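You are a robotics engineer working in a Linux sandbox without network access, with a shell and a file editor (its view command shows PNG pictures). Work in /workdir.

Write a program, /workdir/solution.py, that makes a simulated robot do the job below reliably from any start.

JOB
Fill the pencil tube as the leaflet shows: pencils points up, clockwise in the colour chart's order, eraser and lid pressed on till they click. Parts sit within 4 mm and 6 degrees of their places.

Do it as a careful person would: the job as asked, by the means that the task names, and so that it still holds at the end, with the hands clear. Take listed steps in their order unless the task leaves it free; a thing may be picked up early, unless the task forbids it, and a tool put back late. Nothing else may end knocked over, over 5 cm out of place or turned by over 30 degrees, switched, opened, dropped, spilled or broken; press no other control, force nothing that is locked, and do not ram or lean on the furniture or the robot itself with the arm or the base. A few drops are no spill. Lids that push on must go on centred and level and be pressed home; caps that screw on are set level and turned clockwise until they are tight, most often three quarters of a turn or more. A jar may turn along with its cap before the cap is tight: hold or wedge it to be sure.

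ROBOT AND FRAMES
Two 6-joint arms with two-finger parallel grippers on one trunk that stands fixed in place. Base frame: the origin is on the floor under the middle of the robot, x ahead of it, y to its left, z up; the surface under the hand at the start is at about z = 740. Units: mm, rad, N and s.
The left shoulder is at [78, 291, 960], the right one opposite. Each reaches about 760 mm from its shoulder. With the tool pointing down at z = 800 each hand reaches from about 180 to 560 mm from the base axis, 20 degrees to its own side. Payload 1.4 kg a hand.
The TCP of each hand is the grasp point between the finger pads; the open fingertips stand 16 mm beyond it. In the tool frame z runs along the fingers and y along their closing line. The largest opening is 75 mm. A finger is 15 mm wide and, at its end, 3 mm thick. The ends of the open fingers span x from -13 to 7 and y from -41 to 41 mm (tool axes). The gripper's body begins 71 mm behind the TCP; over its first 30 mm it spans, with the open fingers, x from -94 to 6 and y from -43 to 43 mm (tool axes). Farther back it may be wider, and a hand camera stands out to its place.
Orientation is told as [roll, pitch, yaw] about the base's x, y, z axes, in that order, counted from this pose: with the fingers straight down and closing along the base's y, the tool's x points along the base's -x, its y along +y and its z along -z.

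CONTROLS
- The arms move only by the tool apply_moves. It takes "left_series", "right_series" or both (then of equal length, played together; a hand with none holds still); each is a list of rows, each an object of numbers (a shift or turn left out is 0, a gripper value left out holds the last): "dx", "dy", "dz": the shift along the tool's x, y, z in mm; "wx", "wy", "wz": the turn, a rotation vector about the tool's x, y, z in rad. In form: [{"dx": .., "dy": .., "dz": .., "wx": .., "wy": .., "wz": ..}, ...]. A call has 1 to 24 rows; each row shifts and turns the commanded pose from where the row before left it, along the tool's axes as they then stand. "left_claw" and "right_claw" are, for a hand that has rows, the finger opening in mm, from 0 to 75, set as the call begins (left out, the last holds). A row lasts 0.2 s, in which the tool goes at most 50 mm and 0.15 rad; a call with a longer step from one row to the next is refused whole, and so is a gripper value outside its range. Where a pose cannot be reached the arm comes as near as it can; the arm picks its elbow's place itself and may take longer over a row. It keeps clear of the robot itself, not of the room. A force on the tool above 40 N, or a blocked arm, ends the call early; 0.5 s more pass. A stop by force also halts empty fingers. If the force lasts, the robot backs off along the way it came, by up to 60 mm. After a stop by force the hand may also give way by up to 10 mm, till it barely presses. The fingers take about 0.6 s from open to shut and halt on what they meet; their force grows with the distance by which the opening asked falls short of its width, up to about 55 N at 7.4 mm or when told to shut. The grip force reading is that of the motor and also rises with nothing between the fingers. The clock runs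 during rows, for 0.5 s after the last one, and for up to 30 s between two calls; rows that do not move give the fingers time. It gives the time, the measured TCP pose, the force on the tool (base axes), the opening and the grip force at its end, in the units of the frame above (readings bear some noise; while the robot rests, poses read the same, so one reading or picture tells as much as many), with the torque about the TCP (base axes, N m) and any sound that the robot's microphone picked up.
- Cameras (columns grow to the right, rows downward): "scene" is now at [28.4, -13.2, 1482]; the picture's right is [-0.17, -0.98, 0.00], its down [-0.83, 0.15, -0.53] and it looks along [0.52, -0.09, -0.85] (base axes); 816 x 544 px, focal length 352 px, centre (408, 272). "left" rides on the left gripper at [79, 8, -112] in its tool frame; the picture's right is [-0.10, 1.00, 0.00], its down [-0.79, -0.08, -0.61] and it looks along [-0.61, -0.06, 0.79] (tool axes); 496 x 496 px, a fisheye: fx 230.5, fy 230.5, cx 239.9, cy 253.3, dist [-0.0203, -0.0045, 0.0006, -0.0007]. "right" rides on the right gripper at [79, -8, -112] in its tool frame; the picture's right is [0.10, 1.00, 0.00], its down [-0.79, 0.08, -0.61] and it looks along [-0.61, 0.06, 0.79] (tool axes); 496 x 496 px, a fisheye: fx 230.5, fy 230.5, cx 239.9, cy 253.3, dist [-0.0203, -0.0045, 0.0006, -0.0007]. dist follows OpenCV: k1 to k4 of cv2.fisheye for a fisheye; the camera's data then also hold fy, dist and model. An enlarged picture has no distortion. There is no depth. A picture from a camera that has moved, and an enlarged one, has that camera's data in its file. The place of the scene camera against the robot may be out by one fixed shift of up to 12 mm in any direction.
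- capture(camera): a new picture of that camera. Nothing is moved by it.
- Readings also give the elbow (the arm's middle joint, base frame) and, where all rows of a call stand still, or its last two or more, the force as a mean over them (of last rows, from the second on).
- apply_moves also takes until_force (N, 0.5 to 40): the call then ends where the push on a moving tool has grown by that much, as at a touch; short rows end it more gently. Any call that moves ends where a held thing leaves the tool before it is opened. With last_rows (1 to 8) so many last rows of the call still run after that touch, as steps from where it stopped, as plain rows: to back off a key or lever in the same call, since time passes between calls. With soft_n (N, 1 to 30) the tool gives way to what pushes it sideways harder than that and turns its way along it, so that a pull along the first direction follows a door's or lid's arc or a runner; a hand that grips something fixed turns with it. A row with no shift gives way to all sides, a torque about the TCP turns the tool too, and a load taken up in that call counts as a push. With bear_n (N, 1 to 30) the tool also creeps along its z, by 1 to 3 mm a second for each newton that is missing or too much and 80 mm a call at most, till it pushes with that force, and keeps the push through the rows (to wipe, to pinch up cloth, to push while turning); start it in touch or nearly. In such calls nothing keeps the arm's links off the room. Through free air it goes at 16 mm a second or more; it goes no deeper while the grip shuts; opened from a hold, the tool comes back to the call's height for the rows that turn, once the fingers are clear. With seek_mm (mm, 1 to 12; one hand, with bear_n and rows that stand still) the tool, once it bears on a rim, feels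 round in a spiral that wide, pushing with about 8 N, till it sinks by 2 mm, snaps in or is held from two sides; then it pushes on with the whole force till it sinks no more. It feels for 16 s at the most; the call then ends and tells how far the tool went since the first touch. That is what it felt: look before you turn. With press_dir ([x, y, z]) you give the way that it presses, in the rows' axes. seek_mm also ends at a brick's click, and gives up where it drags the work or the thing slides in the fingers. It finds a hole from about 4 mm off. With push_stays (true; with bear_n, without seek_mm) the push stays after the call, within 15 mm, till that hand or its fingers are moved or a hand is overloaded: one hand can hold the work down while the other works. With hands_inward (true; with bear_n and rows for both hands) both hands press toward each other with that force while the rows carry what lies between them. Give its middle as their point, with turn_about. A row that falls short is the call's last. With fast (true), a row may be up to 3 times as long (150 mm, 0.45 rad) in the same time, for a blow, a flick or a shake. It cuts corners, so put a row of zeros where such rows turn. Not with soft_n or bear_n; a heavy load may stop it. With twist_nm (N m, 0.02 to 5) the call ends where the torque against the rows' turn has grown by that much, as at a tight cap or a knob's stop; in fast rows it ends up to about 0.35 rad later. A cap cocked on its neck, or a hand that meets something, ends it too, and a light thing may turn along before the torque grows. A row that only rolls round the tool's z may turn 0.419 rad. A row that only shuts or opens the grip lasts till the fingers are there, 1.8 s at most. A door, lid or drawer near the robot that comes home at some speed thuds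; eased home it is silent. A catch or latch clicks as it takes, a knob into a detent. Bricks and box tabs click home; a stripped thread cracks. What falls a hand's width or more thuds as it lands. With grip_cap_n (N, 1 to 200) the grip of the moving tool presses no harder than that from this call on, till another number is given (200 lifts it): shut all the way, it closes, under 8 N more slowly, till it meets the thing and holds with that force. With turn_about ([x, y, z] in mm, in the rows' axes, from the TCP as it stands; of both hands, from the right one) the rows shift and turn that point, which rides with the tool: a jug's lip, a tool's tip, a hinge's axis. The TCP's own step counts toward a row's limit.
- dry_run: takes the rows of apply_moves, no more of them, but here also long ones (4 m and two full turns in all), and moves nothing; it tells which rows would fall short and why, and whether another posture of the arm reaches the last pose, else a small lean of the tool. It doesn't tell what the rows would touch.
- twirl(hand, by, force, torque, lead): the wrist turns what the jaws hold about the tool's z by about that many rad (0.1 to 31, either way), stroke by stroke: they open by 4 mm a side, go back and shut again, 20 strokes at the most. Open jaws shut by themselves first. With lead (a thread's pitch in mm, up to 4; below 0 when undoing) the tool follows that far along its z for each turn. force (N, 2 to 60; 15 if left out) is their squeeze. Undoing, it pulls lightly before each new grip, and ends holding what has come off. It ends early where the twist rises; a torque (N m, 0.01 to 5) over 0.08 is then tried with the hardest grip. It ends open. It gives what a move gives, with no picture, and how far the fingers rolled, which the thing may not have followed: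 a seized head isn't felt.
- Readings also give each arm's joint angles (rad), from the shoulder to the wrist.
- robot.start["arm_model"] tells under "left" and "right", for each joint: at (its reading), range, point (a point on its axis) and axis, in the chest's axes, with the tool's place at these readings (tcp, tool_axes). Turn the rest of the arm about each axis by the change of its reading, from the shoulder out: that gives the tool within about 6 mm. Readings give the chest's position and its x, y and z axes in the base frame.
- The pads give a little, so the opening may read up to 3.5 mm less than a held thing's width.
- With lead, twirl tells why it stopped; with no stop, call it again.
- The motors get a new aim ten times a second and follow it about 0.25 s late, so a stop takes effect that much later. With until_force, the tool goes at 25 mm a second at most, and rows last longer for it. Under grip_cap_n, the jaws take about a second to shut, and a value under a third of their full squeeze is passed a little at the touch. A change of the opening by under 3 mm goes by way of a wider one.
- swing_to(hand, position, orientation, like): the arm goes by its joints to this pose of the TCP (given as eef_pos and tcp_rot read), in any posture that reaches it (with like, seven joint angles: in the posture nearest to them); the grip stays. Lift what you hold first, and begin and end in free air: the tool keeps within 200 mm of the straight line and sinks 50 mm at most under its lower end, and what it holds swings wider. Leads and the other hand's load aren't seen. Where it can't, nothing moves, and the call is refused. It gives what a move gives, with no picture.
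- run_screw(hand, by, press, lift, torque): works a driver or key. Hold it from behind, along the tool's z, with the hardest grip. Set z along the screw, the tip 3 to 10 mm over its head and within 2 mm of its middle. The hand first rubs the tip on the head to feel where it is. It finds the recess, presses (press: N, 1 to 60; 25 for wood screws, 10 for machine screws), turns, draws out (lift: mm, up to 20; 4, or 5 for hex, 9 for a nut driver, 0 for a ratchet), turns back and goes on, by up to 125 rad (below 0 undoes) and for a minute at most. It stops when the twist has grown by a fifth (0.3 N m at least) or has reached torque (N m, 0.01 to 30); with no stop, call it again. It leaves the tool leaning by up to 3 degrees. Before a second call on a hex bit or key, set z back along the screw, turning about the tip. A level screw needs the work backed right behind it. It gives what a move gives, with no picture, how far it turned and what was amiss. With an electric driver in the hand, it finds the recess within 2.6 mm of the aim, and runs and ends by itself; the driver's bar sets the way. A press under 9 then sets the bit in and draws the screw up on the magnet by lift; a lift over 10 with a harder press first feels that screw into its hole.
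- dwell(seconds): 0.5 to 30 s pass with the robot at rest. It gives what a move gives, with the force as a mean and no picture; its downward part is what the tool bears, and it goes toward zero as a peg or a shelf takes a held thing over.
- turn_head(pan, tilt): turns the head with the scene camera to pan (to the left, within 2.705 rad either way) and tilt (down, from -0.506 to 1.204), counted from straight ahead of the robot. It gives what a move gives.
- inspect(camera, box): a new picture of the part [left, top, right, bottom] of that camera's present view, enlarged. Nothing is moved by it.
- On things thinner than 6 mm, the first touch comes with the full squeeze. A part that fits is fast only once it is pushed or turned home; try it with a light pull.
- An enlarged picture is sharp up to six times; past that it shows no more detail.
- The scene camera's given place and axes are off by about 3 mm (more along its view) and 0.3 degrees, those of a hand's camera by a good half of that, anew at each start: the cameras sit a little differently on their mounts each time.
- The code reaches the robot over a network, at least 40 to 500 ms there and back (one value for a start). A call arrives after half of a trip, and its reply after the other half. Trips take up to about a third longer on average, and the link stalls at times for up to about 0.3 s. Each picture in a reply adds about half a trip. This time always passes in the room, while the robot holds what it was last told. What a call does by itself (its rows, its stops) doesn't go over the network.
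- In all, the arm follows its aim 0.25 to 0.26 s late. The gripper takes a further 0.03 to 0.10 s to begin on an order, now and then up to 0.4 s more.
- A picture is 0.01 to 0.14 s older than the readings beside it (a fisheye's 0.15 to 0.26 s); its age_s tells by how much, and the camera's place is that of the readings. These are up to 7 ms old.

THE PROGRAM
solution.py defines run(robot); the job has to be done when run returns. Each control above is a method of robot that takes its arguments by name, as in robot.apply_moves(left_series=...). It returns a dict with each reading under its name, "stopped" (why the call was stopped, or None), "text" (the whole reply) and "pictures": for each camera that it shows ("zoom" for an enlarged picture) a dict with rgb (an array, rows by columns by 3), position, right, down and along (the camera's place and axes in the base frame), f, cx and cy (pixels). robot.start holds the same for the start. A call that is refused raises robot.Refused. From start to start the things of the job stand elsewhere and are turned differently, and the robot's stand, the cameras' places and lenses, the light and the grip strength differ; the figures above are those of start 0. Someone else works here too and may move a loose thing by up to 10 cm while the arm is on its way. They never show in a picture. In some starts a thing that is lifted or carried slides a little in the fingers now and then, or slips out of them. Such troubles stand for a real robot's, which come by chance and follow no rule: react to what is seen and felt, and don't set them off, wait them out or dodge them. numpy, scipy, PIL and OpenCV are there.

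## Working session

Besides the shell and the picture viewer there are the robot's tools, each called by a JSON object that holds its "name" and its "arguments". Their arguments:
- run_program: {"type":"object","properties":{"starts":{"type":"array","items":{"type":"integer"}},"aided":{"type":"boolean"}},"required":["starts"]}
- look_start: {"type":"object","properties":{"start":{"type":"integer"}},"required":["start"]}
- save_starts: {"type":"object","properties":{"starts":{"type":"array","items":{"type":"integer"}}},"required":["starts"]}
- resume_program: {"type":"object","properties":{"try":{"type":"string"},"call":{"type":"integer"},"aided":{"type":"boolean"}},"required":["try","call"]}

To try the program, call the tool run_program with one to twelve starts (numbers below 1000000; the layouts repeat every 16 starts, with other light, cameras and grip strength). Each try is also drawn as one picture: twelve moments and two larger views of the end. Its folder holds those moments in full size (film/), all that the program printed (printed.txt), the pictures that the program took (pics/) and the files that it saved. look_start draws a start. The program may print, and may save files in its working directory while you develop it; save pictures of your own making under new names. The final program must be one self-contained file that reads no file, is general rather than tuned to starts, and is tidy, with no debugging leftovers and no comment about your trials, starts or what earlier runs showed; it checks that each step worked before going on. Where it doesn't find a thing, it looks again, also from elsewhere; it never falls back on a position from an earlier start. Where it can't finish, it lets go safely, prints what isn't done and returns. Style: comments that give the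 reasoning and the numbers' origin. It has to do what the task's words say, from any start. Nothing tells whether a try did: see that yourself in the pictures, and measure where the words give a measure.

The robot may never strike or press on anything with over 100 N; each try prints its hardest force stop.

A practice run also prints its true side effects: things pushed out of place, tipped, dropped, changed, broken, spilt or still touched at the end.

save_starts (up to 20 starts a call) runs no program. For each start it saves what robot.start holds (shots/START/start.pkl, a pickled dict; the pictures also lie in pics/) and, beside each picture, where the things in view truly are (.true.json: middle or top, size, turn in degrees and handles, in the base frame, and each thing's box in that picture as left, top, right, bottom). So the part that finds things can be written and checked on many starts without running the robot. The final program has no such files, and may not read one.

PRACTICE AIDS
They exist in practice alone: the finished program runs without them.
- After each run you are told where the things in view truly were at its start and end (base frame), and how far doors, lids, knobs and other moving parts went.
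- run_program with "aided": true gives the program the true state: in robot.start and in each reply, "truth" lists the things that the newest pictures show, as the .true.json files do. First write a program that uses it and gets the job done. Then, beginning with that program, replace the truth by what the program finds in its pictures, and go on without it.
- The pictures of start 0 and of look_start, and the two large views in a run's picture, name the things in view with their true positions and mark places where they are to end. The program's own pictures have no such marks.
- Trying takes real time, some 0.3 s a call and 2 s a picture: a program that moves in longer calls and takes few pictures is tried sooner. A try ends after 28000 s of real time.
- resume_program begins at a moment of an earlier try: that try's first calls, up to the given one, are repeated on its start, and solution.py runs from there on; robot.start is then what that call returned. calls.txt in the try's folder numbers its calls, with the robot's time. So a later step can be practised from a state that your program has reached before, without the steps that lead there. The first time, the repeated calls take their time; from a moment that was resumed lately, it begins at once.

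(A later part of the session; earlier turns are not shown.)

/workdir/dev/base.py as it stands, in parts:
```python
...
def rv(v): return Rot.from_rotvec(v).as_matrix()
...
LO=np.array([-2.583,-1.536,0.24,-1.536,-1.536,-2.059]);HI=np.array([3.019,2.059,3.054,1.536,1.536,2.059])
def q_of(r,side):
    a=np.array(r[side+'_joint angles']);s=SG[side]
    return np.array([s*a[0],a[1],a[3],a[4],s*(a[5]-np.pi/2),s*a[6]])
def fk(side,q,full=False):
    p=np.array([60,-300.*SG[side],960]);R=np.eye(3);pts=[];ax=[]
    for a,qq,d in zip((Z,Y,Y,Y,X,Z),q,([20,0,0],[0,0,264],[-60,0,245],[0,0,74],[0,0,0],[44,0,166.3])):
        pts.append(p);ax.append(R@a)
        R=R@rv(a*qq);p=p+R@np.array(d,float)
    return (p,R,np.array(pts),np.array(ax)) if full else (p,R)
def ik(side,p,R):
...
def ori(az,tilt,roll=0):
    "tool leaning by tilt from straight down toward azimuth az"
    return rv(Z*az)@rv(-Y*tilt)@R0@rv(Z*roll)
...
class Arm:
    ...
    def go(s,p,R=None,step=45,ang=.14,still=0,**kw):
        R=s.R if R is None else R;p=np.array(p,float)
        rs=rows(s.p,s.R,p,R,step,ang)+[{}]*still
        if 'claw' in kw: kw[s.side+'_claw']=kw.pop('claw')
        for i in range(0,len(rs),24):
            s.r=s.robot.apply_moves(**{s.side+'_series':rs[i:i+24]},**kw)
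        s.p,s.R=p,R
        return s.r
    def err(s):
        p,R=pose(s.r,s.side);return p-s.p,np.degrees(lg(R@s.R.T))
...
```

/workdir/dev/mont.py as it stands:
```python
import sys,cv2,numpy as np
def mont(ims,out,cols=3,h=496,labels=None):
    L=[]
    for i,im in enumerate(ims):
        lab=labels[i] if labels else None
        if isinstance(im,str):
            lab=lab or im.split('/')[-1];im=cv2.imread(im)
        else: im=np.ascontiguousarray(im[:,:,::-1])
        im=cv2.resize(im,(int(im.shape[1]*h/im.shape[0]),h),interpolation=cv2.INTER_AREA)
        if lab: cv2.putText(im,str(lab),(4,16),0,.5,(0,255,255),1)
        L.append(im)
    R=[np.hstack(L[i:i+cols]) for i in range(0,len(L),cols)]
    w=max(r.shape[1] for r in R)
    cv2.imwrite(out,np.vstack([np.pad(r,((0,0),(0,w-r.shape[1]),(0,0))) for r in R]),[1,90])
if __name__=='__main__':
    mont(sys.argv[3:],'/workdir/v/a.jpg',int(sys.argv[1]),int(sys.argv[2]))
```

View /workdir/v/a.jpg

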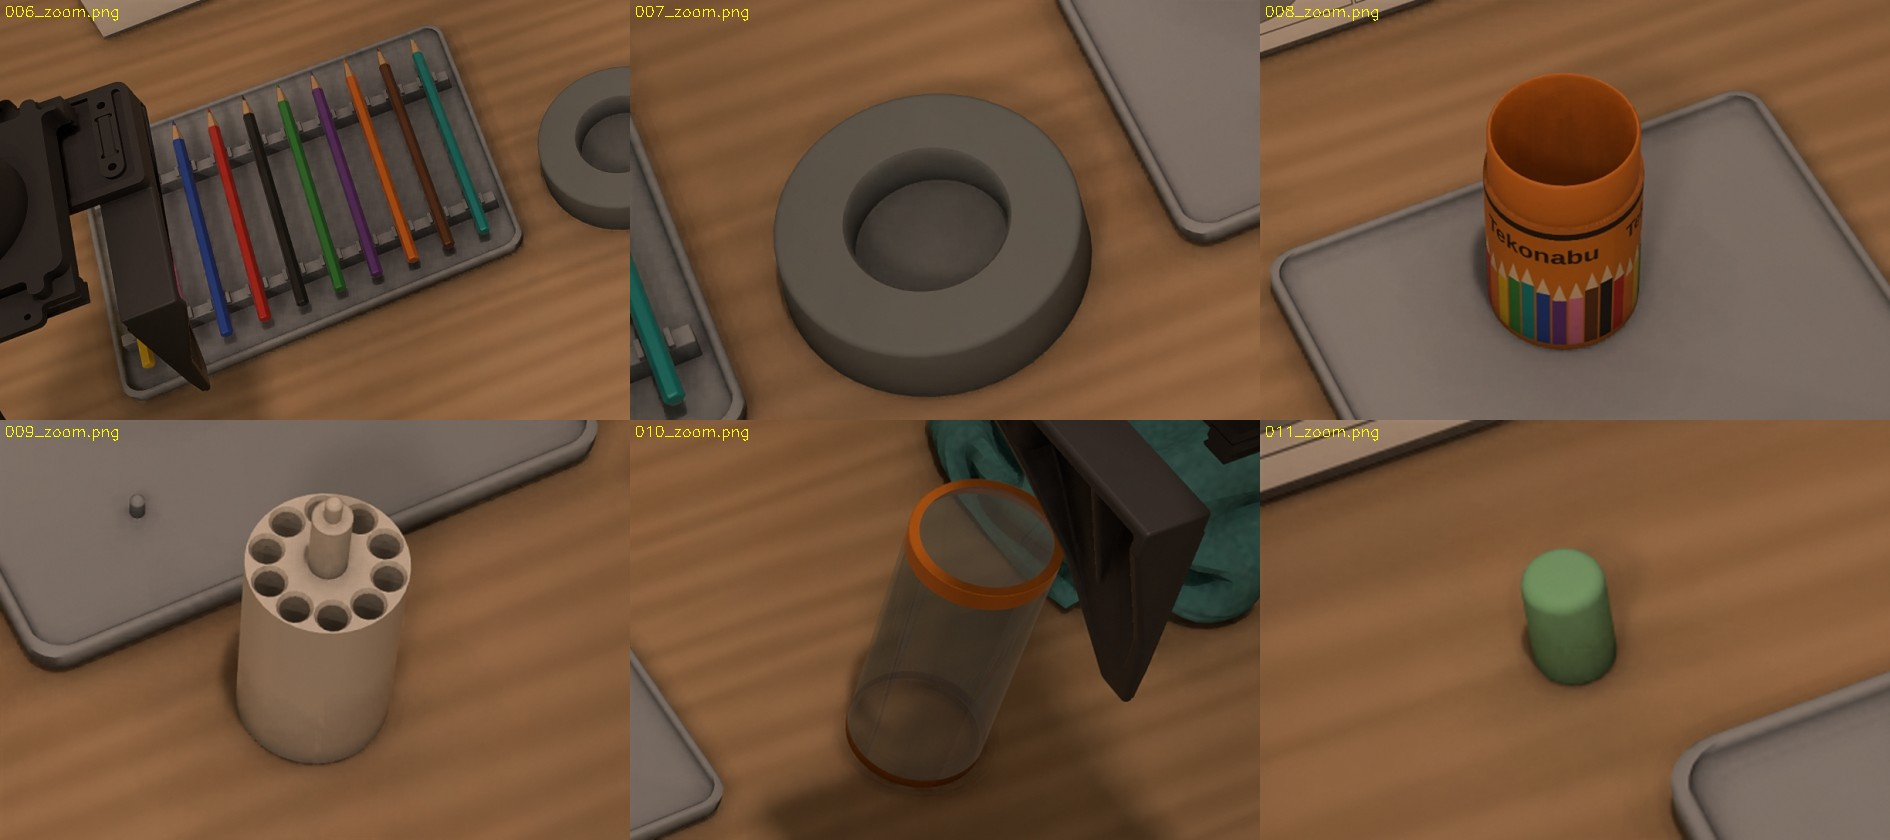

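```bash
cd /workdir/dev; python3 mont.py 4 440 ../runs/004_start2/pics/{004,005,010,011,016,017,022,023,041,042,047,048}*.png; cat /workdir/shots/2/pics/000_right.json; echo; cat an2.py an3.py
```

```text
{"position": [198.4, -450.1, 1110.8], "right": [-0.0888, 0.996, -0.0086], "down": [0.7925, 0.0758, 0.6052], "along": [0.6035, 0.047, -0.7961], "f": 230.5, "cx": 239.9, "cy": 253.3, "fy": 230.5, "dist": [-0.0203, -0.0045, 0.0006, -0.0007], "model": "fisheye", "age_s": 0.198}
from fit0 import *
from mont import mont
O=dict(holder=[459,-99,740],tube=[550,-284,746],insert=[378,-262,740],lid=[422,-488,740],eraser=[649,-183,740])
def world(e):
    L=[];a=Z
    o=np.array(O['holder'],float);L+=[ring(o,a,57.8,26.5,e,110,250,20),ring(o,a,57.8,0,e,-60,60,20),ring(o,a,30.7,30,e,n=24)]
    o=np.array(O['tube'],float);L+=[ring(o,a,26.9,88,e,100,260,12),ring(o,a,28.5,1,e,-70,70,12),sides(o,a,28.5,0,60,e,8)]
    o=np.array(O['insert'],float);L+=[ring(o,a,25,0.3,e,-70,70,12),sides(o,a,25,4,70,e,8)]
    o=np.array(O['lid'],float);L+=[ring(o,a,29.3,122,e,110,250,12),ring(o,a,29.3,.5,e,-70,70,12)]
    o=np.array(O['eraser'],float);L+=[ring(o,a,8.4,22,e,110,250,4),ring(o,a,8.4,0,e,-80,80,4),sides(o,a,8.4,1,21,e,3)]
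    for i in range(10):
        o=np.array([520-87.5,7+24*i,761.4]);L+=[sides(o,X,3.7,10,150,e,5),ring(o,X,3.6,0,e,-60,60,2)]
    return cat(L)
def coarse(cam,P,T,W=14):
    g=cv2.GaussianBlur(cam['rgb'].astype(np.float32),(0,0),1.);gx,gy=cv2.Sobel(g,-1,1,0),cv2.Sobel(g,-1,0,1);best=(-1,)
    for a in np.radians(np.arange(-4,4.1,.33)):
      for b in np.radians(np.arange(-4,4.1,.33)):
       for c in np.radians([-2,0,2]):
        w=a*cam['right']+b*cam['down']+c*cam['along'];d=np.r_[0,0,0,w]
        p,n=normals(moved(cam,d),P,T);u=np.clip(p[:,0]+.5,0,495).astype(int);v=np.clip(p[:,1]+.5,0,495).astype(int)
        s=np.minimum(np.linalg.norm(gx[v,u]*n[:,:1]+gy[v,u]*n[:,1:],axis=1),80).mean()
        if s>best[0]:best=(s,d)
    return best[1]
out={}
for run in ('005_start2','005_start18'):
    log,moves,st=pickle.load(open(f'../runs/{run}/log.pkl','rb'));ims=[];res=[]
    for tag,side,r,p,R in log:
        cam=r['pictures'][side];P,T=world(cam['position']);uv=project(cam,P)
        ok=np.hypot(*(uv-[240,253]).T)<235
        dark=cv2.erode(cam['rgb'].max(2),np.ones((1,1)))
        d0=coarse(cam,P[ok],T[ok]);c0=moved(cam,d0)
        def model(x):
            c=moved(c0,x);P,T=world(c['position']);return [(c,P[ok],T[ok])]
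        x,q=fit(model,np.zeros(6),[6]*3+[.03]*3,(3,2,1.5,1.2))
        c=moved(c0,x);Rc=lambda c:np.array([c['right'],c['down'],c['along']]).T
        dR=Rc(c)@np.linalg.inv(Rc(cam));r=[m[4] for m in moves if m[0]==side and m[1] is p][0];pr,Rr=pose(r,side)
        ptrue=c['position']+dR@(pr-cam['position'])
        res.append((tag,side,r,ptrue,dR@Rr,q))
        if run=='005_start2':print(tag,np.round(q,2),(ptrue-pr).round(1),np.degrees(lg(dR)).round(2),np.degrees(Rr.T@lg(dR)).round(2))
        ims.append(draw(c,P[ok]))
    out[run]=[(t,s,{k:v for k,v in r.items() if k!='pictures'},p,R,q) for t,s,r,p,R,q in res]
pickle.dump(out,open('cal.pkl','wb'))
mont(ims[:48:8],'../v/a.jpg',3,496)
from fit0 import *
cal=pickle.load(open('cal.pkl','rb'))
def grav(side,q):
    p,R,pts,ax=fk(side,q,True)
    # rough masses: upper arm, forearm, wrist, hand
    C=[(1.4,(pts[1]+pts[2])/2,1),(1.0,(pts[2]+pts[3])/2,2),(.47,pts[4],3),(.37,pts[4],4),(.8,p-R@[40,0,100],5)]
    return np.array([sum(m*np.cross(c-pts[j],-Z*9.81e-3)@ax[j] for m,c,k in C if k>=j) for j in range(6)])
CAM=np.array([79,0,-112.])
for run in cal:
  log,moves,st=pickle.load(open(f'../runs/{run}/log.pkl','rb'))
  for side in('right','left'):
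    D=[]
    for t,s,r,p,R,qq in cal[run]:
        if s!=side or qq[2]<110: continue
        r0=[m[3] for m in moves if m[4]['time']==r['time']][0]
        q=ik(s,*pose(r,s));D.append((t,q,grav(s,q),np.sign(q-ik(s,*pose(r0,s))),p+R@CAM,R))
    D=[d for d in D if d[0][0]!='h' or d[0][1]=='0']
    for name,use in(('off',[0,1]),('off+flex',[0,1,2]),('off+flex+bl',[0,1,2,3]),('all+base',[0,1,2,3,4])):
        def res(x,raw=False):
            x=x.reshape(5,6)*np.isin(range(5),use)[:,None];o=[]
            for t,q,g,sg,pc,R in D:
                p1,R1=fk(side,q+x[0]+x[2]*g-x[3]*sg);Rb=rv(x[4,3:]);b=np.array([60,-300*SG[side],960])
                p1=Rb@(p1-b)+b+x[4,:3]*100;R1=Rb@R1
                o.append(np.r_[(p1+R1@(CAM+x[1,:3]*100)-pc)/.6,np.degrees(lg(R1@rv(x[1,3:])@R.T))/.12])
            return np.array(o) if raw else np.r_[np.ravel(o),x.ravel()/np.repeat([.05,.02,.02,.01,.03],6)]
        x=least_squares(res,np.zeros(30),loss='soft_l1').x;e=res(x,True)
        print(run,side,name,len(D),'rms',(np.median(abs(e),0)*1.48*([.6]*3+[.12]*3)).round(2))
        if name in('off+flex+bl','all+base'): print((x.reshape(5,6)*1000).round(1)[use])
```

View /workdir/v/a.jpg

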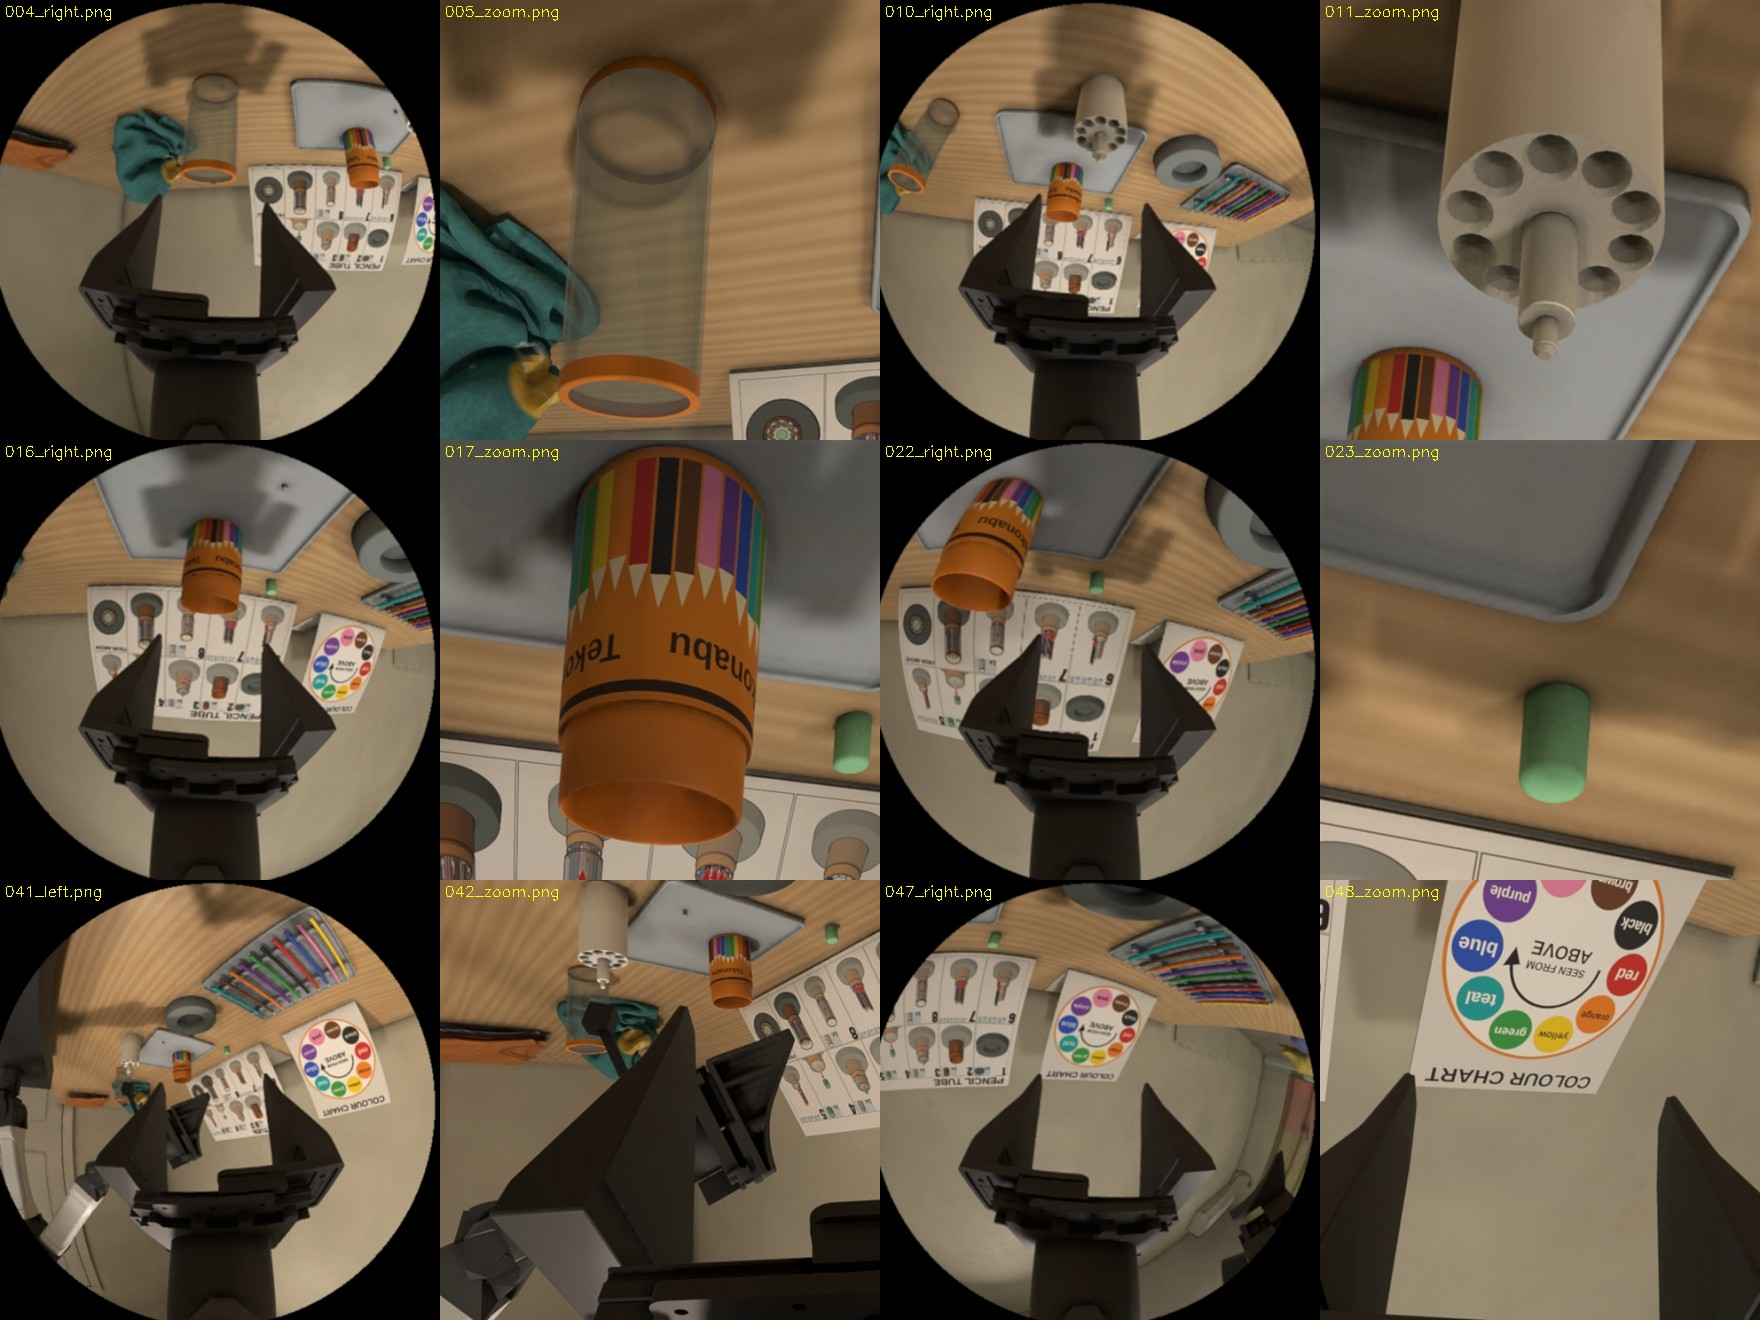

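```bash
cd /workdir/dev; ls ../runs/008_start2 ../runs/009_start2; cat an5.py an6.py; python3 - <<'E'
from base import *
log=pickle.load(open('../runs/009_start2/log.pkl','rb'))
for tag,c,r in log[:7]:
    q=q_of(r,'right');p,R,pts,ax=fk('right',q,True)
    F=np.array(r['right_force']);M=np.array(r['right_ft_torque'])
    tau=np.array([ax[j]@(np.cross((p-pts[j])/1000,F)+M) for j in range(6)])
    print(tag,r['stopped'],'c-q',((c-q)*1e3).round(0),'tau',tau.round(2),'F',F,'q',q)
print(log[0][2].keys()); print(log[4][2]['text'])
E
```

```text
../runs/008_start2:
calls.txt
film
film.png
log.pkl
pics
printed.txt
solution.py

../runs/009_start2:
calls.txt
film
film.png
log.pkl
pics
printed.txt
solution.py
from base import *
for run in('006_start18','006_start5'):
    side,log=pickle.load(open(f'../runs/{run}/log.pkl','rb'));U=[];T=[]
    for d,qc,r in log:
        q=q_of(r,side);p,R,pts,ax=fk(side,q,True);J=np.vstack([np.cross(ax,p-pts).T/1000,ax.T])
        U.append(qc-q);T.append(-J.T@np.r_[r[side+'_force'],r[side+'_ft_torque']])
    U,T=np.array(U),np.array(T)
    for j in range(6):
        k=np.polyfit(U[:,j],T[:,j],1);print(run,j,k,np.std(T[:,j]-np.polyval(k,U[:,j])).round(3))
from base import *
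import cv2
ims=[]
L=sum([pickle.load(open(f'../runs/008_start{s}/log.pkl','rb')) for s in(2,18,34)],[])
for j in range(6):
    im=np.full((420,600,3),255,np.uint8);f=lambda u,d:(int(300+u*7e3),int(210-d*10e3))
    for u in np.arange(-.04,.041,.01): cv2.line(im,f(u,-1),f(u,1),(210,210,210) if abs(u)>1e-6 else (0,0,0))
    for u in np.arange(-.02,.021,.005): cv2.line(im,f(-1,u),f(1,u),(210,210,210) if abs(u)>1e-6 else (0,0,0))
    for i,(q,d,c,q2) in enumerate(L):
        if i==0: continue
        prev=(L[i-1][2]-L[i-1][3])[j];u=(c-q)[j]
        rev=np.sign(prev)!=np.sign(u)
        cv2.circle(im,f(u,(q2-q)[j]+np.random.uniform(-3e-4,3e-4)),2,(0,0,220) if rev else (200,0,0),-1)
    cv2.putText(im,f'j{j+1}: move vs command offset (grid 10 x 5 mrad)',(5,15),0,.5,(0,0,0));ims.append(im)
cv2.imwrite('../v/a.png',np.vstack([np.hstack(ims[:3]),np.hstack(ims[3:])]))
for q,d,c,q2 in L[120:142]: print((d*1e3).round(0),((c-q)*1e3).round(0),((q2-q)*1e3).round(0))
above None c-q [  3.  34. -19. -36.  -7.  -2.] tau [ 0.03 -0.05  1.1   0.58 -0.01  0.14] F [-3.1 -2.3  2.1] q [ 0.717  0.503  2.297 -0.436 -0.051 -0.054]
down None c-q [  3.  32. -17. -31.  -9.  -2.] tau [ 0.58 -0.21  1.15  0.58 -0.26  0.14] F [-4.2 -1.8  2.8] q [ 0.717  0.534  2.297 -0.471 -0.049 -0.054]
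down None c-q [  1.  40. -17. -40.  -9.  -2.] tau [ 0.14 -1.28  1.18  0.55 -0.05  0.07] F [-5.4 -4.2  6.7] q [ 0.719  0.555  2.297 -0.492 -0.049 -0.054]
down None c-q [  1.  66. -18. -65.  -9.  -2.] tau [ 0.39 -4.2   0.67  0.31 -0.2   0.1 ] F [-9.1 -6.8 16.7] q [ 0.719  0.559  2.297 -0.496 -0.049 -0.054]
down None c-q [  1.  93. -20. -90.  -9.  -4.] tau [ 0.15 -6.76  0.87  0.36 -0.15  0.14] F [-13.4 -11.3  26.4] q [ 0.719  0.562  2.297 -0.499 -0.049 -0.052]
down stopped in row 2 (right hand): the force on the tool passed its limit at 43 N (the readings are from after the stop); the commanded pose is now the measured one c-q [   3.  126.  -21. -111.   -5.   -2.] tau [-0.02  0.14  0.33  0.17  0.   -0.03] F [-0.5 -0.6  0.1] q [ 0.717  0.56   2.295 -0.506 -0.053 -0.054]
down None c-q [   1.  155.  -25. -136.   -5.   -4.] tau [-0.72 -1.84  0.08  0.05  0.2  -0.03] F [-2.  -4.1  7. ] q [ 0.719  0.562  2.295 -0.508 -0.053 -0.052]
dict_keys(['stopped', 'text', 'time', 'left_eef_pos', 'left_tcp_rot', 'left_force', 'left_mean force', 'left_ft_torque', 'left_width', 'left_gripper_force', 'left_joint angles', 'left_elbow', 'right_eef_pos', 'right_tcp_rot', 'right_force', 'right_mean force', 'right_ft_torque', 'right_width', 'right_gripper_force', 'right_joint angles', 'right_elbow', "right joints allow a turn about the tool's z of", 'chest position', 'chest axes', 'head pan, tilt', 'truth', 'pictures'])
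time: 12.9
left_eef_pos: [261.2, 458.4, 1019.2]
left_tcp_rot: [0.003, -0.007, 0.504]
left_force: [-3.0, -2.3, -3.8]
left_ft_torque: [0.03, -0.04, 0.04]
left_width: 74.8
left_gripper_force: 0.0
left_joint angles: [-0.642, 0.108, 0.0, 1.553, 1.473, 1.573, -0.138]
left_elbow: [97.5, 329.7, 1224.6]
right_eef_pos: [376.0, -15.7, 763.9]
right_tcp_rot: [-0.003, -0.783, 0.794]
right_force: [-13.4, -11.3, 26.4]
right_ft_torque: [-0.33, 0.34, -0.09]
right_width: 0.1
right_gripper_force: 45.5
right_joint angles: [0.719, 0.562, 0.0, 2.297, -0.499, 1.522, -0.052]
right_elbow: [179.1, -193.0, 1182.1]
right joints allow a turn about the tool's z of: [2.094, -1.92]
chest position: [-0.6, -0.1, 960.1]
chest axes: [[1.0, 0.0, 0.0006], [0.0, 1.0, 0.0002], [-0.0006, -0.0002, 1.0]]
head pan, tilt: [-0.442, 1.052]
```

```bash
cd /workdir/dev; python3 - <<'E'
from mont import mont
import cv2
ims=[cv2.imread(f'../shots/{i}/pics/000_scene.png')[100:420,150:700,::-1] for i in range(16)]
mont(ims,'../v/a.jpg',4,280,labels=[str(i) for i in range(16)])
E
```

```text
(no output)
```

View /workdir/v/a.jpg

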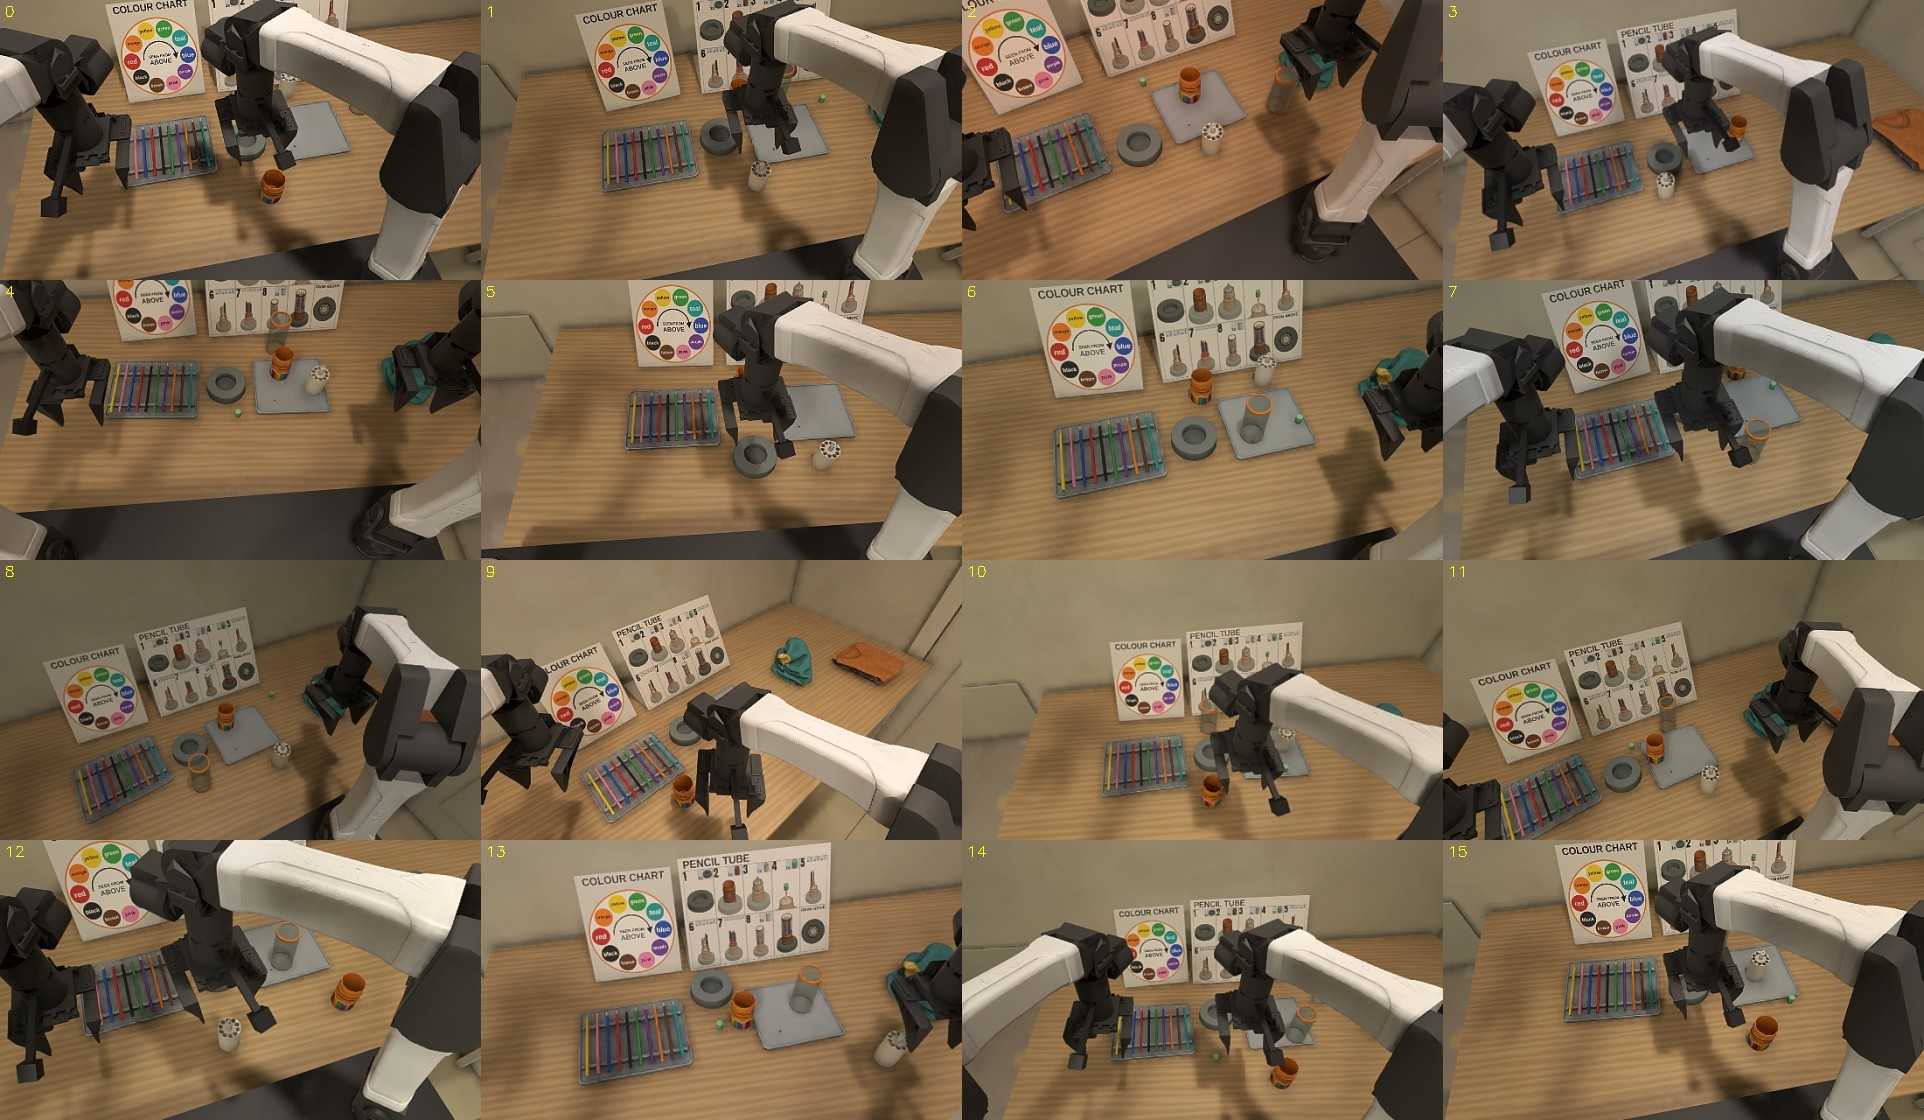

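```bash
cd /workdir/dev; python3 an5.py; cat ../runs/008_start2/solution.py; head -30 ../runs/008_start2/printed.txt; python3 an6.py
```

```text
006_start18 0 [49.007  0.059] 0.261
006_start18 1 [47.016 -0.062] 0.344
006_start18 2 [49.855 -0.039] 0.477
006_start18 3 [18.735 -0.103] 0.265
006_start18 4 [-4.116 -0.038] 0.092
006_start18 5 [9.486 0.004] 0.039
006_start5 0 [43.359  0.013] 0.267
006_start5 1 [49.541 -0.134] 0.397
006_start5 2 [70.817  0.057] 0.513
006_start5 3 [25.603 -0.134] 0.302
006_start5 4 [-13.293   0.021] 0.11
006_start5 5 [5.988 0.016] 0.045
import sys,os,time
sys.path.insert(0,'/workdir/dev')
from base import *
def run(robot):
    start=int(os.getcwd().split('start')[-1])
    A=Arm(robot,'right');B=Arm(robot,'left');log=[]
    B.go([260,460,1020],ori(.5,0))
    A.go([520,-150,990],ori(.6,.87),still=4)
    tip=np.array([115,0,96.]);rng=np.random.default_rng(0)
    c=ik('right',A.p,A.R);edge={1:np.array([6,19,12,16,10,9.])*1e-3,-1:np.array([7,22,17,17,10,9.])*1e-3}
    base=A.p+A.R@tip;Rt=A.R
    def state():
        q=q_of(A.r,'right');p,R,pts,ax=fk('right',q,True);t=np.array(A.r['right_eef_pos'])+R@tip
        return q,t,R,np.vstack([np.cross(ax,t-pts).T,ax.T])
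    mode=start//16
    for trial in range(14):
        goal=base+rng.uniform(-1,1,3)*(20 if trial%2==0 else 2.5)
        if trial%2: goal=last+rng.uniform(-1,1,3)*2.5
        last=goal;errs=[]
        for it in range(9):
            q,t,R,J=state();e=np.r_[goal-t,lg(Rt@R.T)];errs.append(f'{np.hypot(*e[:2]):.1f}/{e[2]:.0f}')
            if it==8: break
            u=c-q
            W=1/np.array([.3,.3,1.5,.012,.012,.03])
            if mode==0: cost=1/np.array([.02]*6)
            else: cost=1/(np.array([.003,.002,.002,.006,.006,.008])*(1 if mode==1 else 2))
            if np.linalg.norm(e[:3])>5: cost=cost*.05
            def solve(cost): return np.linalg.lstsq(np.vstack([J*W[:,None],np.diag(cost)]),np.r_[e*W,np.zeros(6)],rcond=None)[0]
            d=solve(cost)
            move=abs(d)*np.linalg.norm(J[:3],axis=0)>.2
            d=solve(np.where(move,cost,1e5));s=np.sign(d)*move
            ed=np.where(s>0,edge[1],edge[-1])
            c=np.where(move,q+d*(.85)+s*ed,q+u*.6)
            A.go(*fk('right',c),still=1 if abs(d).max()>.02 else 0)
            u=c-state()[0]
            for j in range(6):
                if move[j] and abs(d[j])<.02: edge[s[j]][j]+=.7*(s[j]*u[j]-edge[s[j]][j])
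            log.append((q,d,c,state()[0]))
        print(mode,' '.join(errs),np.degrees(np.linalg.norm(e[3:])).round(1))
    pickle.dump(log,open('log.pkl','wb'))
0 16.9/-14 4.8/-3 2.7/-1 1.9/1 1.3/-0 0.1/-0 1.4/0 1.4/0 1.7/1 0.3
0 2.9/1 0.8/1 2.3/-2 1.2/-0 0.4/-0 2.1/3 2.2/2 0.7/1 0.5/1 0.1
0 24.2/-1 5.8/3 4.5/3 1.8/0 2.0/-1 1.1/1 0.6/-2 1.2/-0 2.8/2 0.2
0 3.0/3 0.7/-1 0.7/-2 1.6/1 1.8/3 2.3/2 1.8/-2 0.4/1 1.0/1 0.2
0 28.9/1 9.8/-1 9.5/-5 6.7/-5 1.8/-1 0.7/0 1.5/1 1.7/-0 0.7/2 0.2
0 1.3/4 1.0/3 1.5/-0 1.3/-2 0.4/0 0.9/-0 0.5/-0 0.1/-0 0.1/-0 0.1
0 28.9/22 2.9/2 3.0/3 1.1/-0 0.7/0 1.3/0 0.9/1 0.6/1 0.2/-0 0.5
0 1.3/-1 0.9/0 0.9/0 1.0/-1 0.5/-0 0.5/-0 1.4/-1 0.7/-1 1.2/1 0.3
0 22.0/13 9.4/-4 6.4/-3 4.3/-6 3.0/-1 2.8/1 0.8/-2 0.8/1 0.8/-1 0.1
0 1.8/-2 1.3/-2 2.0/0 0.5/-0 1.2/2 0.5/-0 0.7/-0 0.3/-1 1.7/1 0.1
0 31.5/-11 6.8/3 5.3/2 1.4/-1 1.3/-1 2.0/-1 1.9/0 1.4/0 1.1/0 0.2
0 2.9/-2 1.3/-2 1.7/-2 1.7/-2 1.6/-1 1.3/-2 1.1/-1 1.7/2 1.5/0 0.4
0 20.5/-4 2.9/-3 3.0/-2 1.1/-1 1.3/-1 0.9/0 1.3/1 0.8/-2 1.0/2 0.4
0 1.9/0 1.7/2 1.0/0 1.8/-3 1.6/1 1.6/1 0.7/-0 0.6/-0 0.4/-0 0.1
[-1. -4. -5. -2. -4.  4.] [-10. -25. -22. -17. -16.  13.] [-2. -2.  0.  0. -3.  4.]
[ 1. -3. -6. -1. -0.  0.] [  7. -25. -26. -18.  -8.   5.] [ 5.  0.  0. -5.  0.  5.]
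[-2. -1. -1. -2.  4. -4.] [-10. -26. -25. -16.  14. -14.] [-5.  0. -1.  0.  1. -5.]
[ 1. -1. -1. -1. -2.  0.] [  4. -26. -25. -16. -15.  -5.] [ 2.  0.  0. -2. -3.  0.]
[-1. -1. -0.  0.  2. -1.] [ -7. -26. -25.  -9.  14. -10.] [-2.  0.  0.  2. -2. -2.]
[ 0. -1. -0. -1. -0.  0.] [ -3. -27. -25. -15.  10.  -5.] [ 0. -1. -4. -2.  2.  0.]
[-0. -0.  0.  4.  0. -0.] [ -2. -15. -13.  23.   5.  -3.] [ 0.  0.  0. -2. -2.  0.]
[-0. -0.  0.  5.  1.  0.] [-6. -9.  8. 28. 16. -2.] [0. 0. 0. 9. 2. 0.]
[ 45.  44. -42. -26.  36.  37.] [ 41.  56. -58. -36.  44.  41.] [ 40.  34. -37. -17.  33.  33.]
[  2.   1.  -1. -10.  -2.   0.] [  4.  20. -23. -22. -14.   5.] [ 0.  0. -1. -4. -2.  2.]
[ 1.  2. -0. -7. -0. -0.] [  4.  21. -13. -23.  -7.   2.] [ 0.  0.  0. -3. -2.  0.]
[ 1.  2.  0. -3.  0. -0.] [  5.  22.   8. -22.  -3.   1.] [ 0.  0.  0. -4.  0.  0.]
[ 1.  2.  0. -0.  0. -0.] [  5.  23.   9. -11.  -2.   1.] [ 0.  2.  0. -1.  0.  0.]
[-0.  2.  1.  0.  0. -0.] [-6. 22.  9. -6. -1.  0.] [-3.  2.  0.  0.  0.  0.]
[ 2.  1.  0. -1. -3.  2.] [  7.  22.   9. -19. -14.  11.] [3. 2. 0. 0. 0. 5.]
[ 0.  1.  0. -1.  1. -2.] [  2.  21.   6. -20.  15. -11.] [ 0.  0.  0. -2.  2.  0.]
[ 2.  1.  0.  2. -3.  2.] [  6.  21.  10.  22. -16.   8.] [ 2.  0.  3.  0. -7.  2.]
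[ 0.  0. -0. -1.  1. -2.] [  2.  13.   4. -19.  14. -12.] [ 0.  0.  0.  2.  4. -2.]
[ 1.  0. -0. -2. -0. -0.] [  5.   8.   2. -22.   6.  -6.] [ 0. -2.  0. -7.  0.  0.]
[ 1.  0.  1.  5. -0.  0.] [ 6.  6.  8. 26.  4. -3.] [ 0.  0.  0.  5. -2.  0.]
[ 0.  0. -0. -0.  0. -0.] [ 6. 21.  5. 13.  3. -2.] [0. 2. 2. 2. 0. 0.]
[ 1. -0. -0. -2.  0. -1.] [  6.  11. -22. -19.   2. -11.] [ 0.  0. -2. -2.  0.  0.]
```

View /workdir/v/a.png

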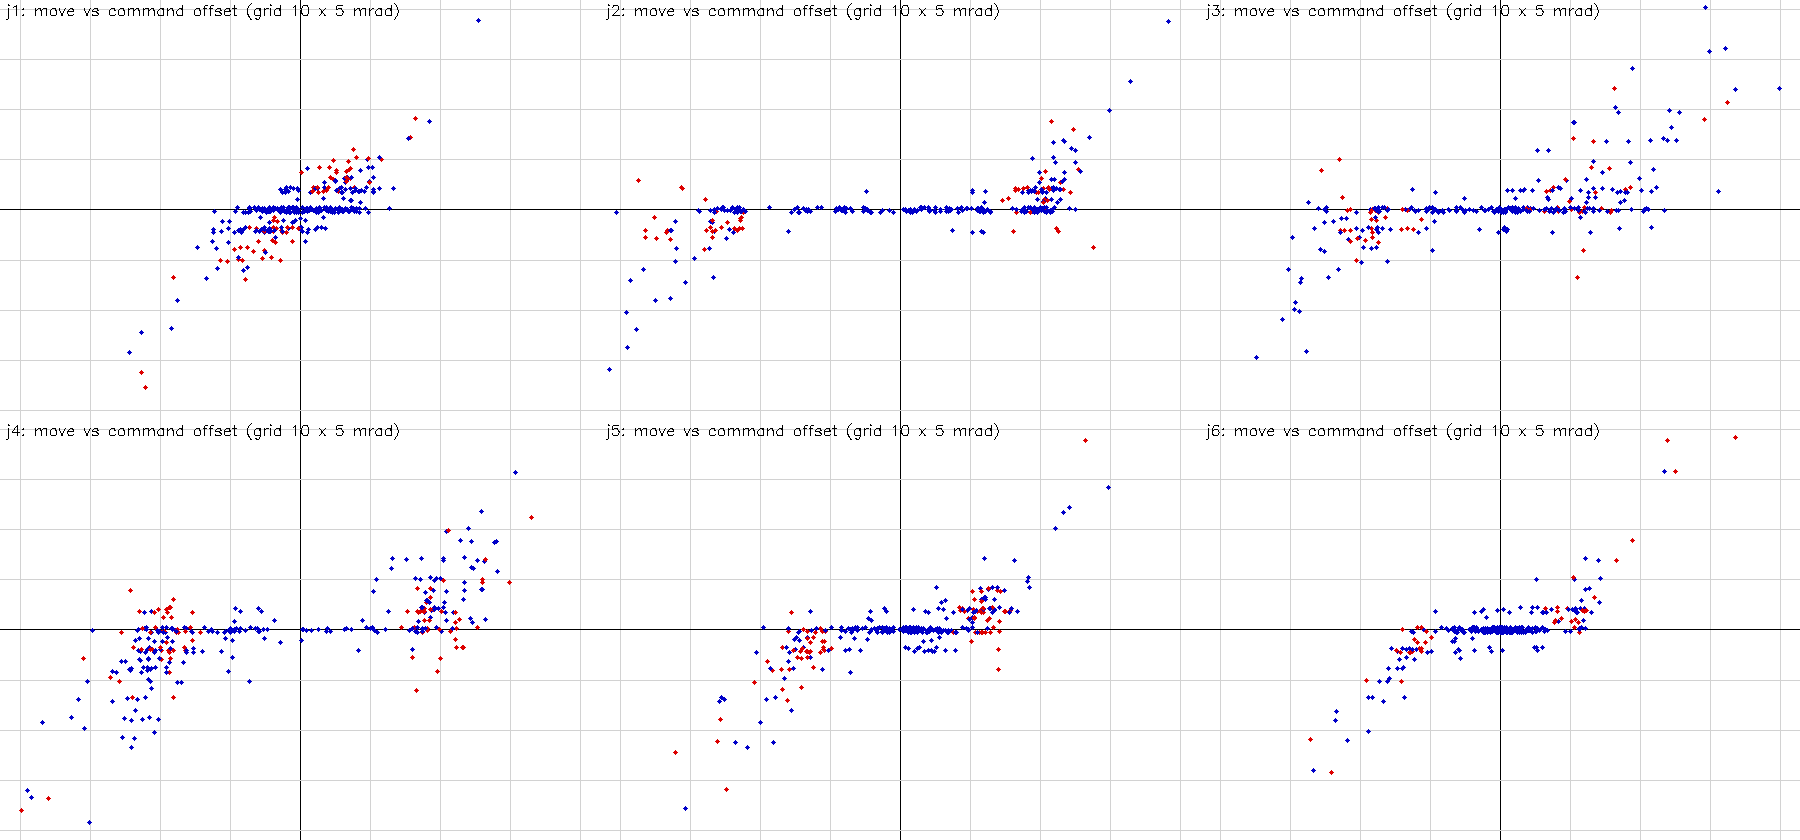

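```bash
cd /workdir/dev; cat > ho.py <<'E'
from base import *
from scipy.optimize import minimize
def grip(tilt,s,lying):
    "pencil frame in tool frame"
    a=np.array([-np.cos(tilt),0,np.sin(tilt)]) if lying else np.array([-np.sin(tilt),0,-np.cos(tilt)])
    R=np.array([np.cross(Y,a),Y,a]).T
    return -a*s,R
def tools(v,k,t1=.7,g=.96):
    p,R=v[:3]*100,rv(v[3:]);o=[]
    for (pp,RR),roll in((grip(t1,50,True),0),(grip(g,150,False),k*np.pi/3)):
        Rt=R@rv(Z*roll)@RR.T;o.append((p-Rt@pp,Rt))
    return o
qL=ik('left',np.array([480,60,900.]),ori(0,.7));qR=ik('right',np.array([500,-150,1090.]),ori(.7,.96));print(qL,qR)
rng=np.random.default_rng(0)
for k in range(6):
    def f(v):
        (a,A),(b,B)=tools(v,k);q1,q2=ik('left',a,A),ik('right',b,B)
        if q1 is None or q2 is None: return 50+np.linalg.norm(v[:3]-[3,0,10])
        m=min(np.minimum(q1-LO,HI-q1).min(),np.minimum(q2-LO,HI-q2).min())
        low=min(a[2],b[2],(a+A@[86,0,-121])[2],(b+B@[86,0,-121])[2])
        return max(abs(q1-qL).max(),abs(q2-qR).max())+.1*(abs(q1-qL).sum()+abs(q2-qR).sum())+10*max(0,.3-m)+max(0,990-low)/30+max(0,300-v[0]*100)/30
    S=[np.r_[3.3,0,10.3,Rot.random(random_state=rng).as_rotvec()] for _ in range(500)];S.sort(key=f)
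    r=min((minimize(f,s,method='Nelder-Mead',options=dict(maxfev=1200)) for s in S[:3]),key=lambda r:r.fun)
    (a,A),(b,B)=tools(r.x,k);print(k,round(r.fun,2),r.x,'axis',rv(r.x[3:])[:,2],'\n  L',a,A[:,2],ik('left',a,A),'\n  R',b,B[:,2],ik('right',b,B))
E
python3 ho.py
```

```text
[-0.606  0.471  1.658  0.407 -0.376 -0.487] [ 0.218  0.143  1.485  0.612 -0.39  -0.292]
0 1.21 [ 3.    -0.031  9.82   0.945  1.053  0.266] axis [ 0.831 -0.533  0.16 ] 
  L [341.546 -29.72  990.027] [ 0.921  0.116 -0.371] [-1.217  0.423  1.636  0.567 -1.13  -0.036] 
  R [ 424.626  -83.024 1006.042] [-0.063  0.798 -0.6  ] [ 0.19   0.571  1.292  1.132 -0.92   0.468]
1 1.01 [ 3.     0.001  9.895  0.287  1.172 -0.346] axis [ 0.844 -0.395  0.363] 
  L [ 342.2    -19.65  1007.606] [ 0.809 -0.342 -0.478] [-1.024 -0.029  2.068  0.123 -0.539 -0.285] 
  R [ 426.593  -59.145 1043.907] [-0.052  0.826 -0.561] [ 0.252  0.568  1.131  1.172 -0.95   0.268]
2 1.15 [ 3.     0.001 11.936  0.286  0.852 -1.069] axis [ 0.471 -0.588  0.657] 
  L [ 323.571  -29.34  1226.431] [ 0.463 -0.876 -0.135] [-0.755 -0.232  1.697  0.249  0.327 -0.141] 
  R [ 370.713  -88.133 1292.166] [ 0.253  0.945 -0.209] [ 0.172  0.119  0.967  0.955 -1.093  0.411]
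3 1.93 [ 3.     0.002 11.208  0.366  0.393 -1.568] axis [ 0.009 -0.464  0.886] 
  L [ 300.454  -23.009 1165.104] [-0.02  -0.976  0.216] [-0.553 -0.151  2.278 -0.968  0.999 -0.375] 
  R [ 301.353  -69.402 1253.687] [ 0.022  0.991 -0.128] [ 0.29  -0.212  1.485  0.697 -1.234 -0.355]
4 3.17 [ 3.     0.    10.654  1.577  0.208 -1.669] axis [-0.76  -0.617  0.205] 
  L [ 261.993  -30.784 1075.693] [-0.405 -0.729 -0.552] [-0.736  0.125  1.496  1.189  0.948  1.668] 
  R [ 185.978  -92.437 1096.204] [-0.064  0.997 -0.034] [ 0.397 -1.136  2.754  0.058 -1.236 -1.441]
5 2.17 [3.001 0.002 9.905 1.455 0.605 0.129] axis [ 0.459 -0.889 -0.003] 
  L [323.062 -44.233 990.343] [ 0.942 -0.238 -0.237] [-1.296  0.258  2.163 -0.396 -1.001  0.979] 
  R [ 368.928 -133.093  990.003] [-0.111  0.591 -0.799] [ 0.112  0.33   1.631  1.236 -0.643  1.121]
```

```bash
cd /workdir; cat > solution.py <<'E'
import sys,os,time
sys.path.insert(0,'/workdir/dev')
from base import *
def run(robot):
    start=int(os.getcwd().split('start')[-1])
    A=Arm(robot,'right');B=Arm(robot,'left');log=[]
    def show(tag):
        r=A.r;q=q_of(r,'right');c=ik('right',A.p,A.R)
        p,R,pts,ax=fk('right',q,True);F=np.array(r['right_force']);M=np.array(r['right_ft_torque'])
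        tau=np.array([ax[j]@(np.cross((p-pts[j])/1000,F)+M) for j in range(6)])
        print(tag,r['stopped'] and 'STOP',r['right_eef_pos'],F,M,((c-q)*1e3).round(0),tau.round(2));log.append((tag,c,r))
    if start==2:
        B.go([260,460,1020],ori(.5,0))
        A.go([330,-400,950],ori(0,.8),claw=0);A.go([400,-60,950],ori(.6,.8));A.go([330,-10,900],ori(.8,.8))
        A.go([380,-10,775],ori(.8,.8),still=3);show('above')
        for i in range(2): A.go(A.p-Z*8,still=1);show('down')
        q0=q_of(A.r,'right');p,R,pts,ax=fk('right',q0,True);t=p+R@[0,0,16]
        lever=np.cross(ax,t-pts)@-Z/1000;print(lever)
        for F in (0,2,4,6,8,10,12,14,12,8,4,0):
            A.go(*fk('right',q0+lever*F/np.array([80,80,80,20,10,10])+np.sign(lever)*[0,.02,.015,.018,0,0]),still=2);show(F)
            if A.r['stopped']: break
        A.go(A.p+Z*60,still=2);show('up')
    else:
        qL=np.array([-1.024,-0.029,2.068,0.123,-0.539,-0.285]);qR=np.array([0.252,0.568,1.131,1.172,-0.95,0.268])
        B.go(*fk('left',qL),claw=7,still=3);p,R=fk('right',qR)
        A.go([400,-300,1100],R);A.go(p-R[:,2]*80,R,claw=25,still=3);show('near')
        A.go(p,R,still=3);show('at');print(A.r['text'][:200],B.err(),A.err())
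        L=[robot.capture(camera='scene'),robot.inspect(camera='scene',box=[150,100,450,300])]
        for box in ([150,0,350,200],[100,20,400,320],[200,10,283,93],[20,150,220,350]):
            r=robot.inspect(camera='right',box=box);z=r['pictures']['zoom'];print(box,z['f'],z['cx'],z['cy'],z['rgb'].shape,z['along'],z.get('age_s'));L.append(r)
        L+=[robot.capture(camera='right'),robot.capture(camera='left')];print(L[-2]['pictures']['right']['along'])
        for d in (20,20,20):
            A.go(A.p-np.array([.844,-.395,.363])*d,still=2);show('closer');print(A.r['text'][:100])
        log.append(L)
    pickle.dump(log,open('log.pkl','wb'))
E
```

```text
(no output)
```

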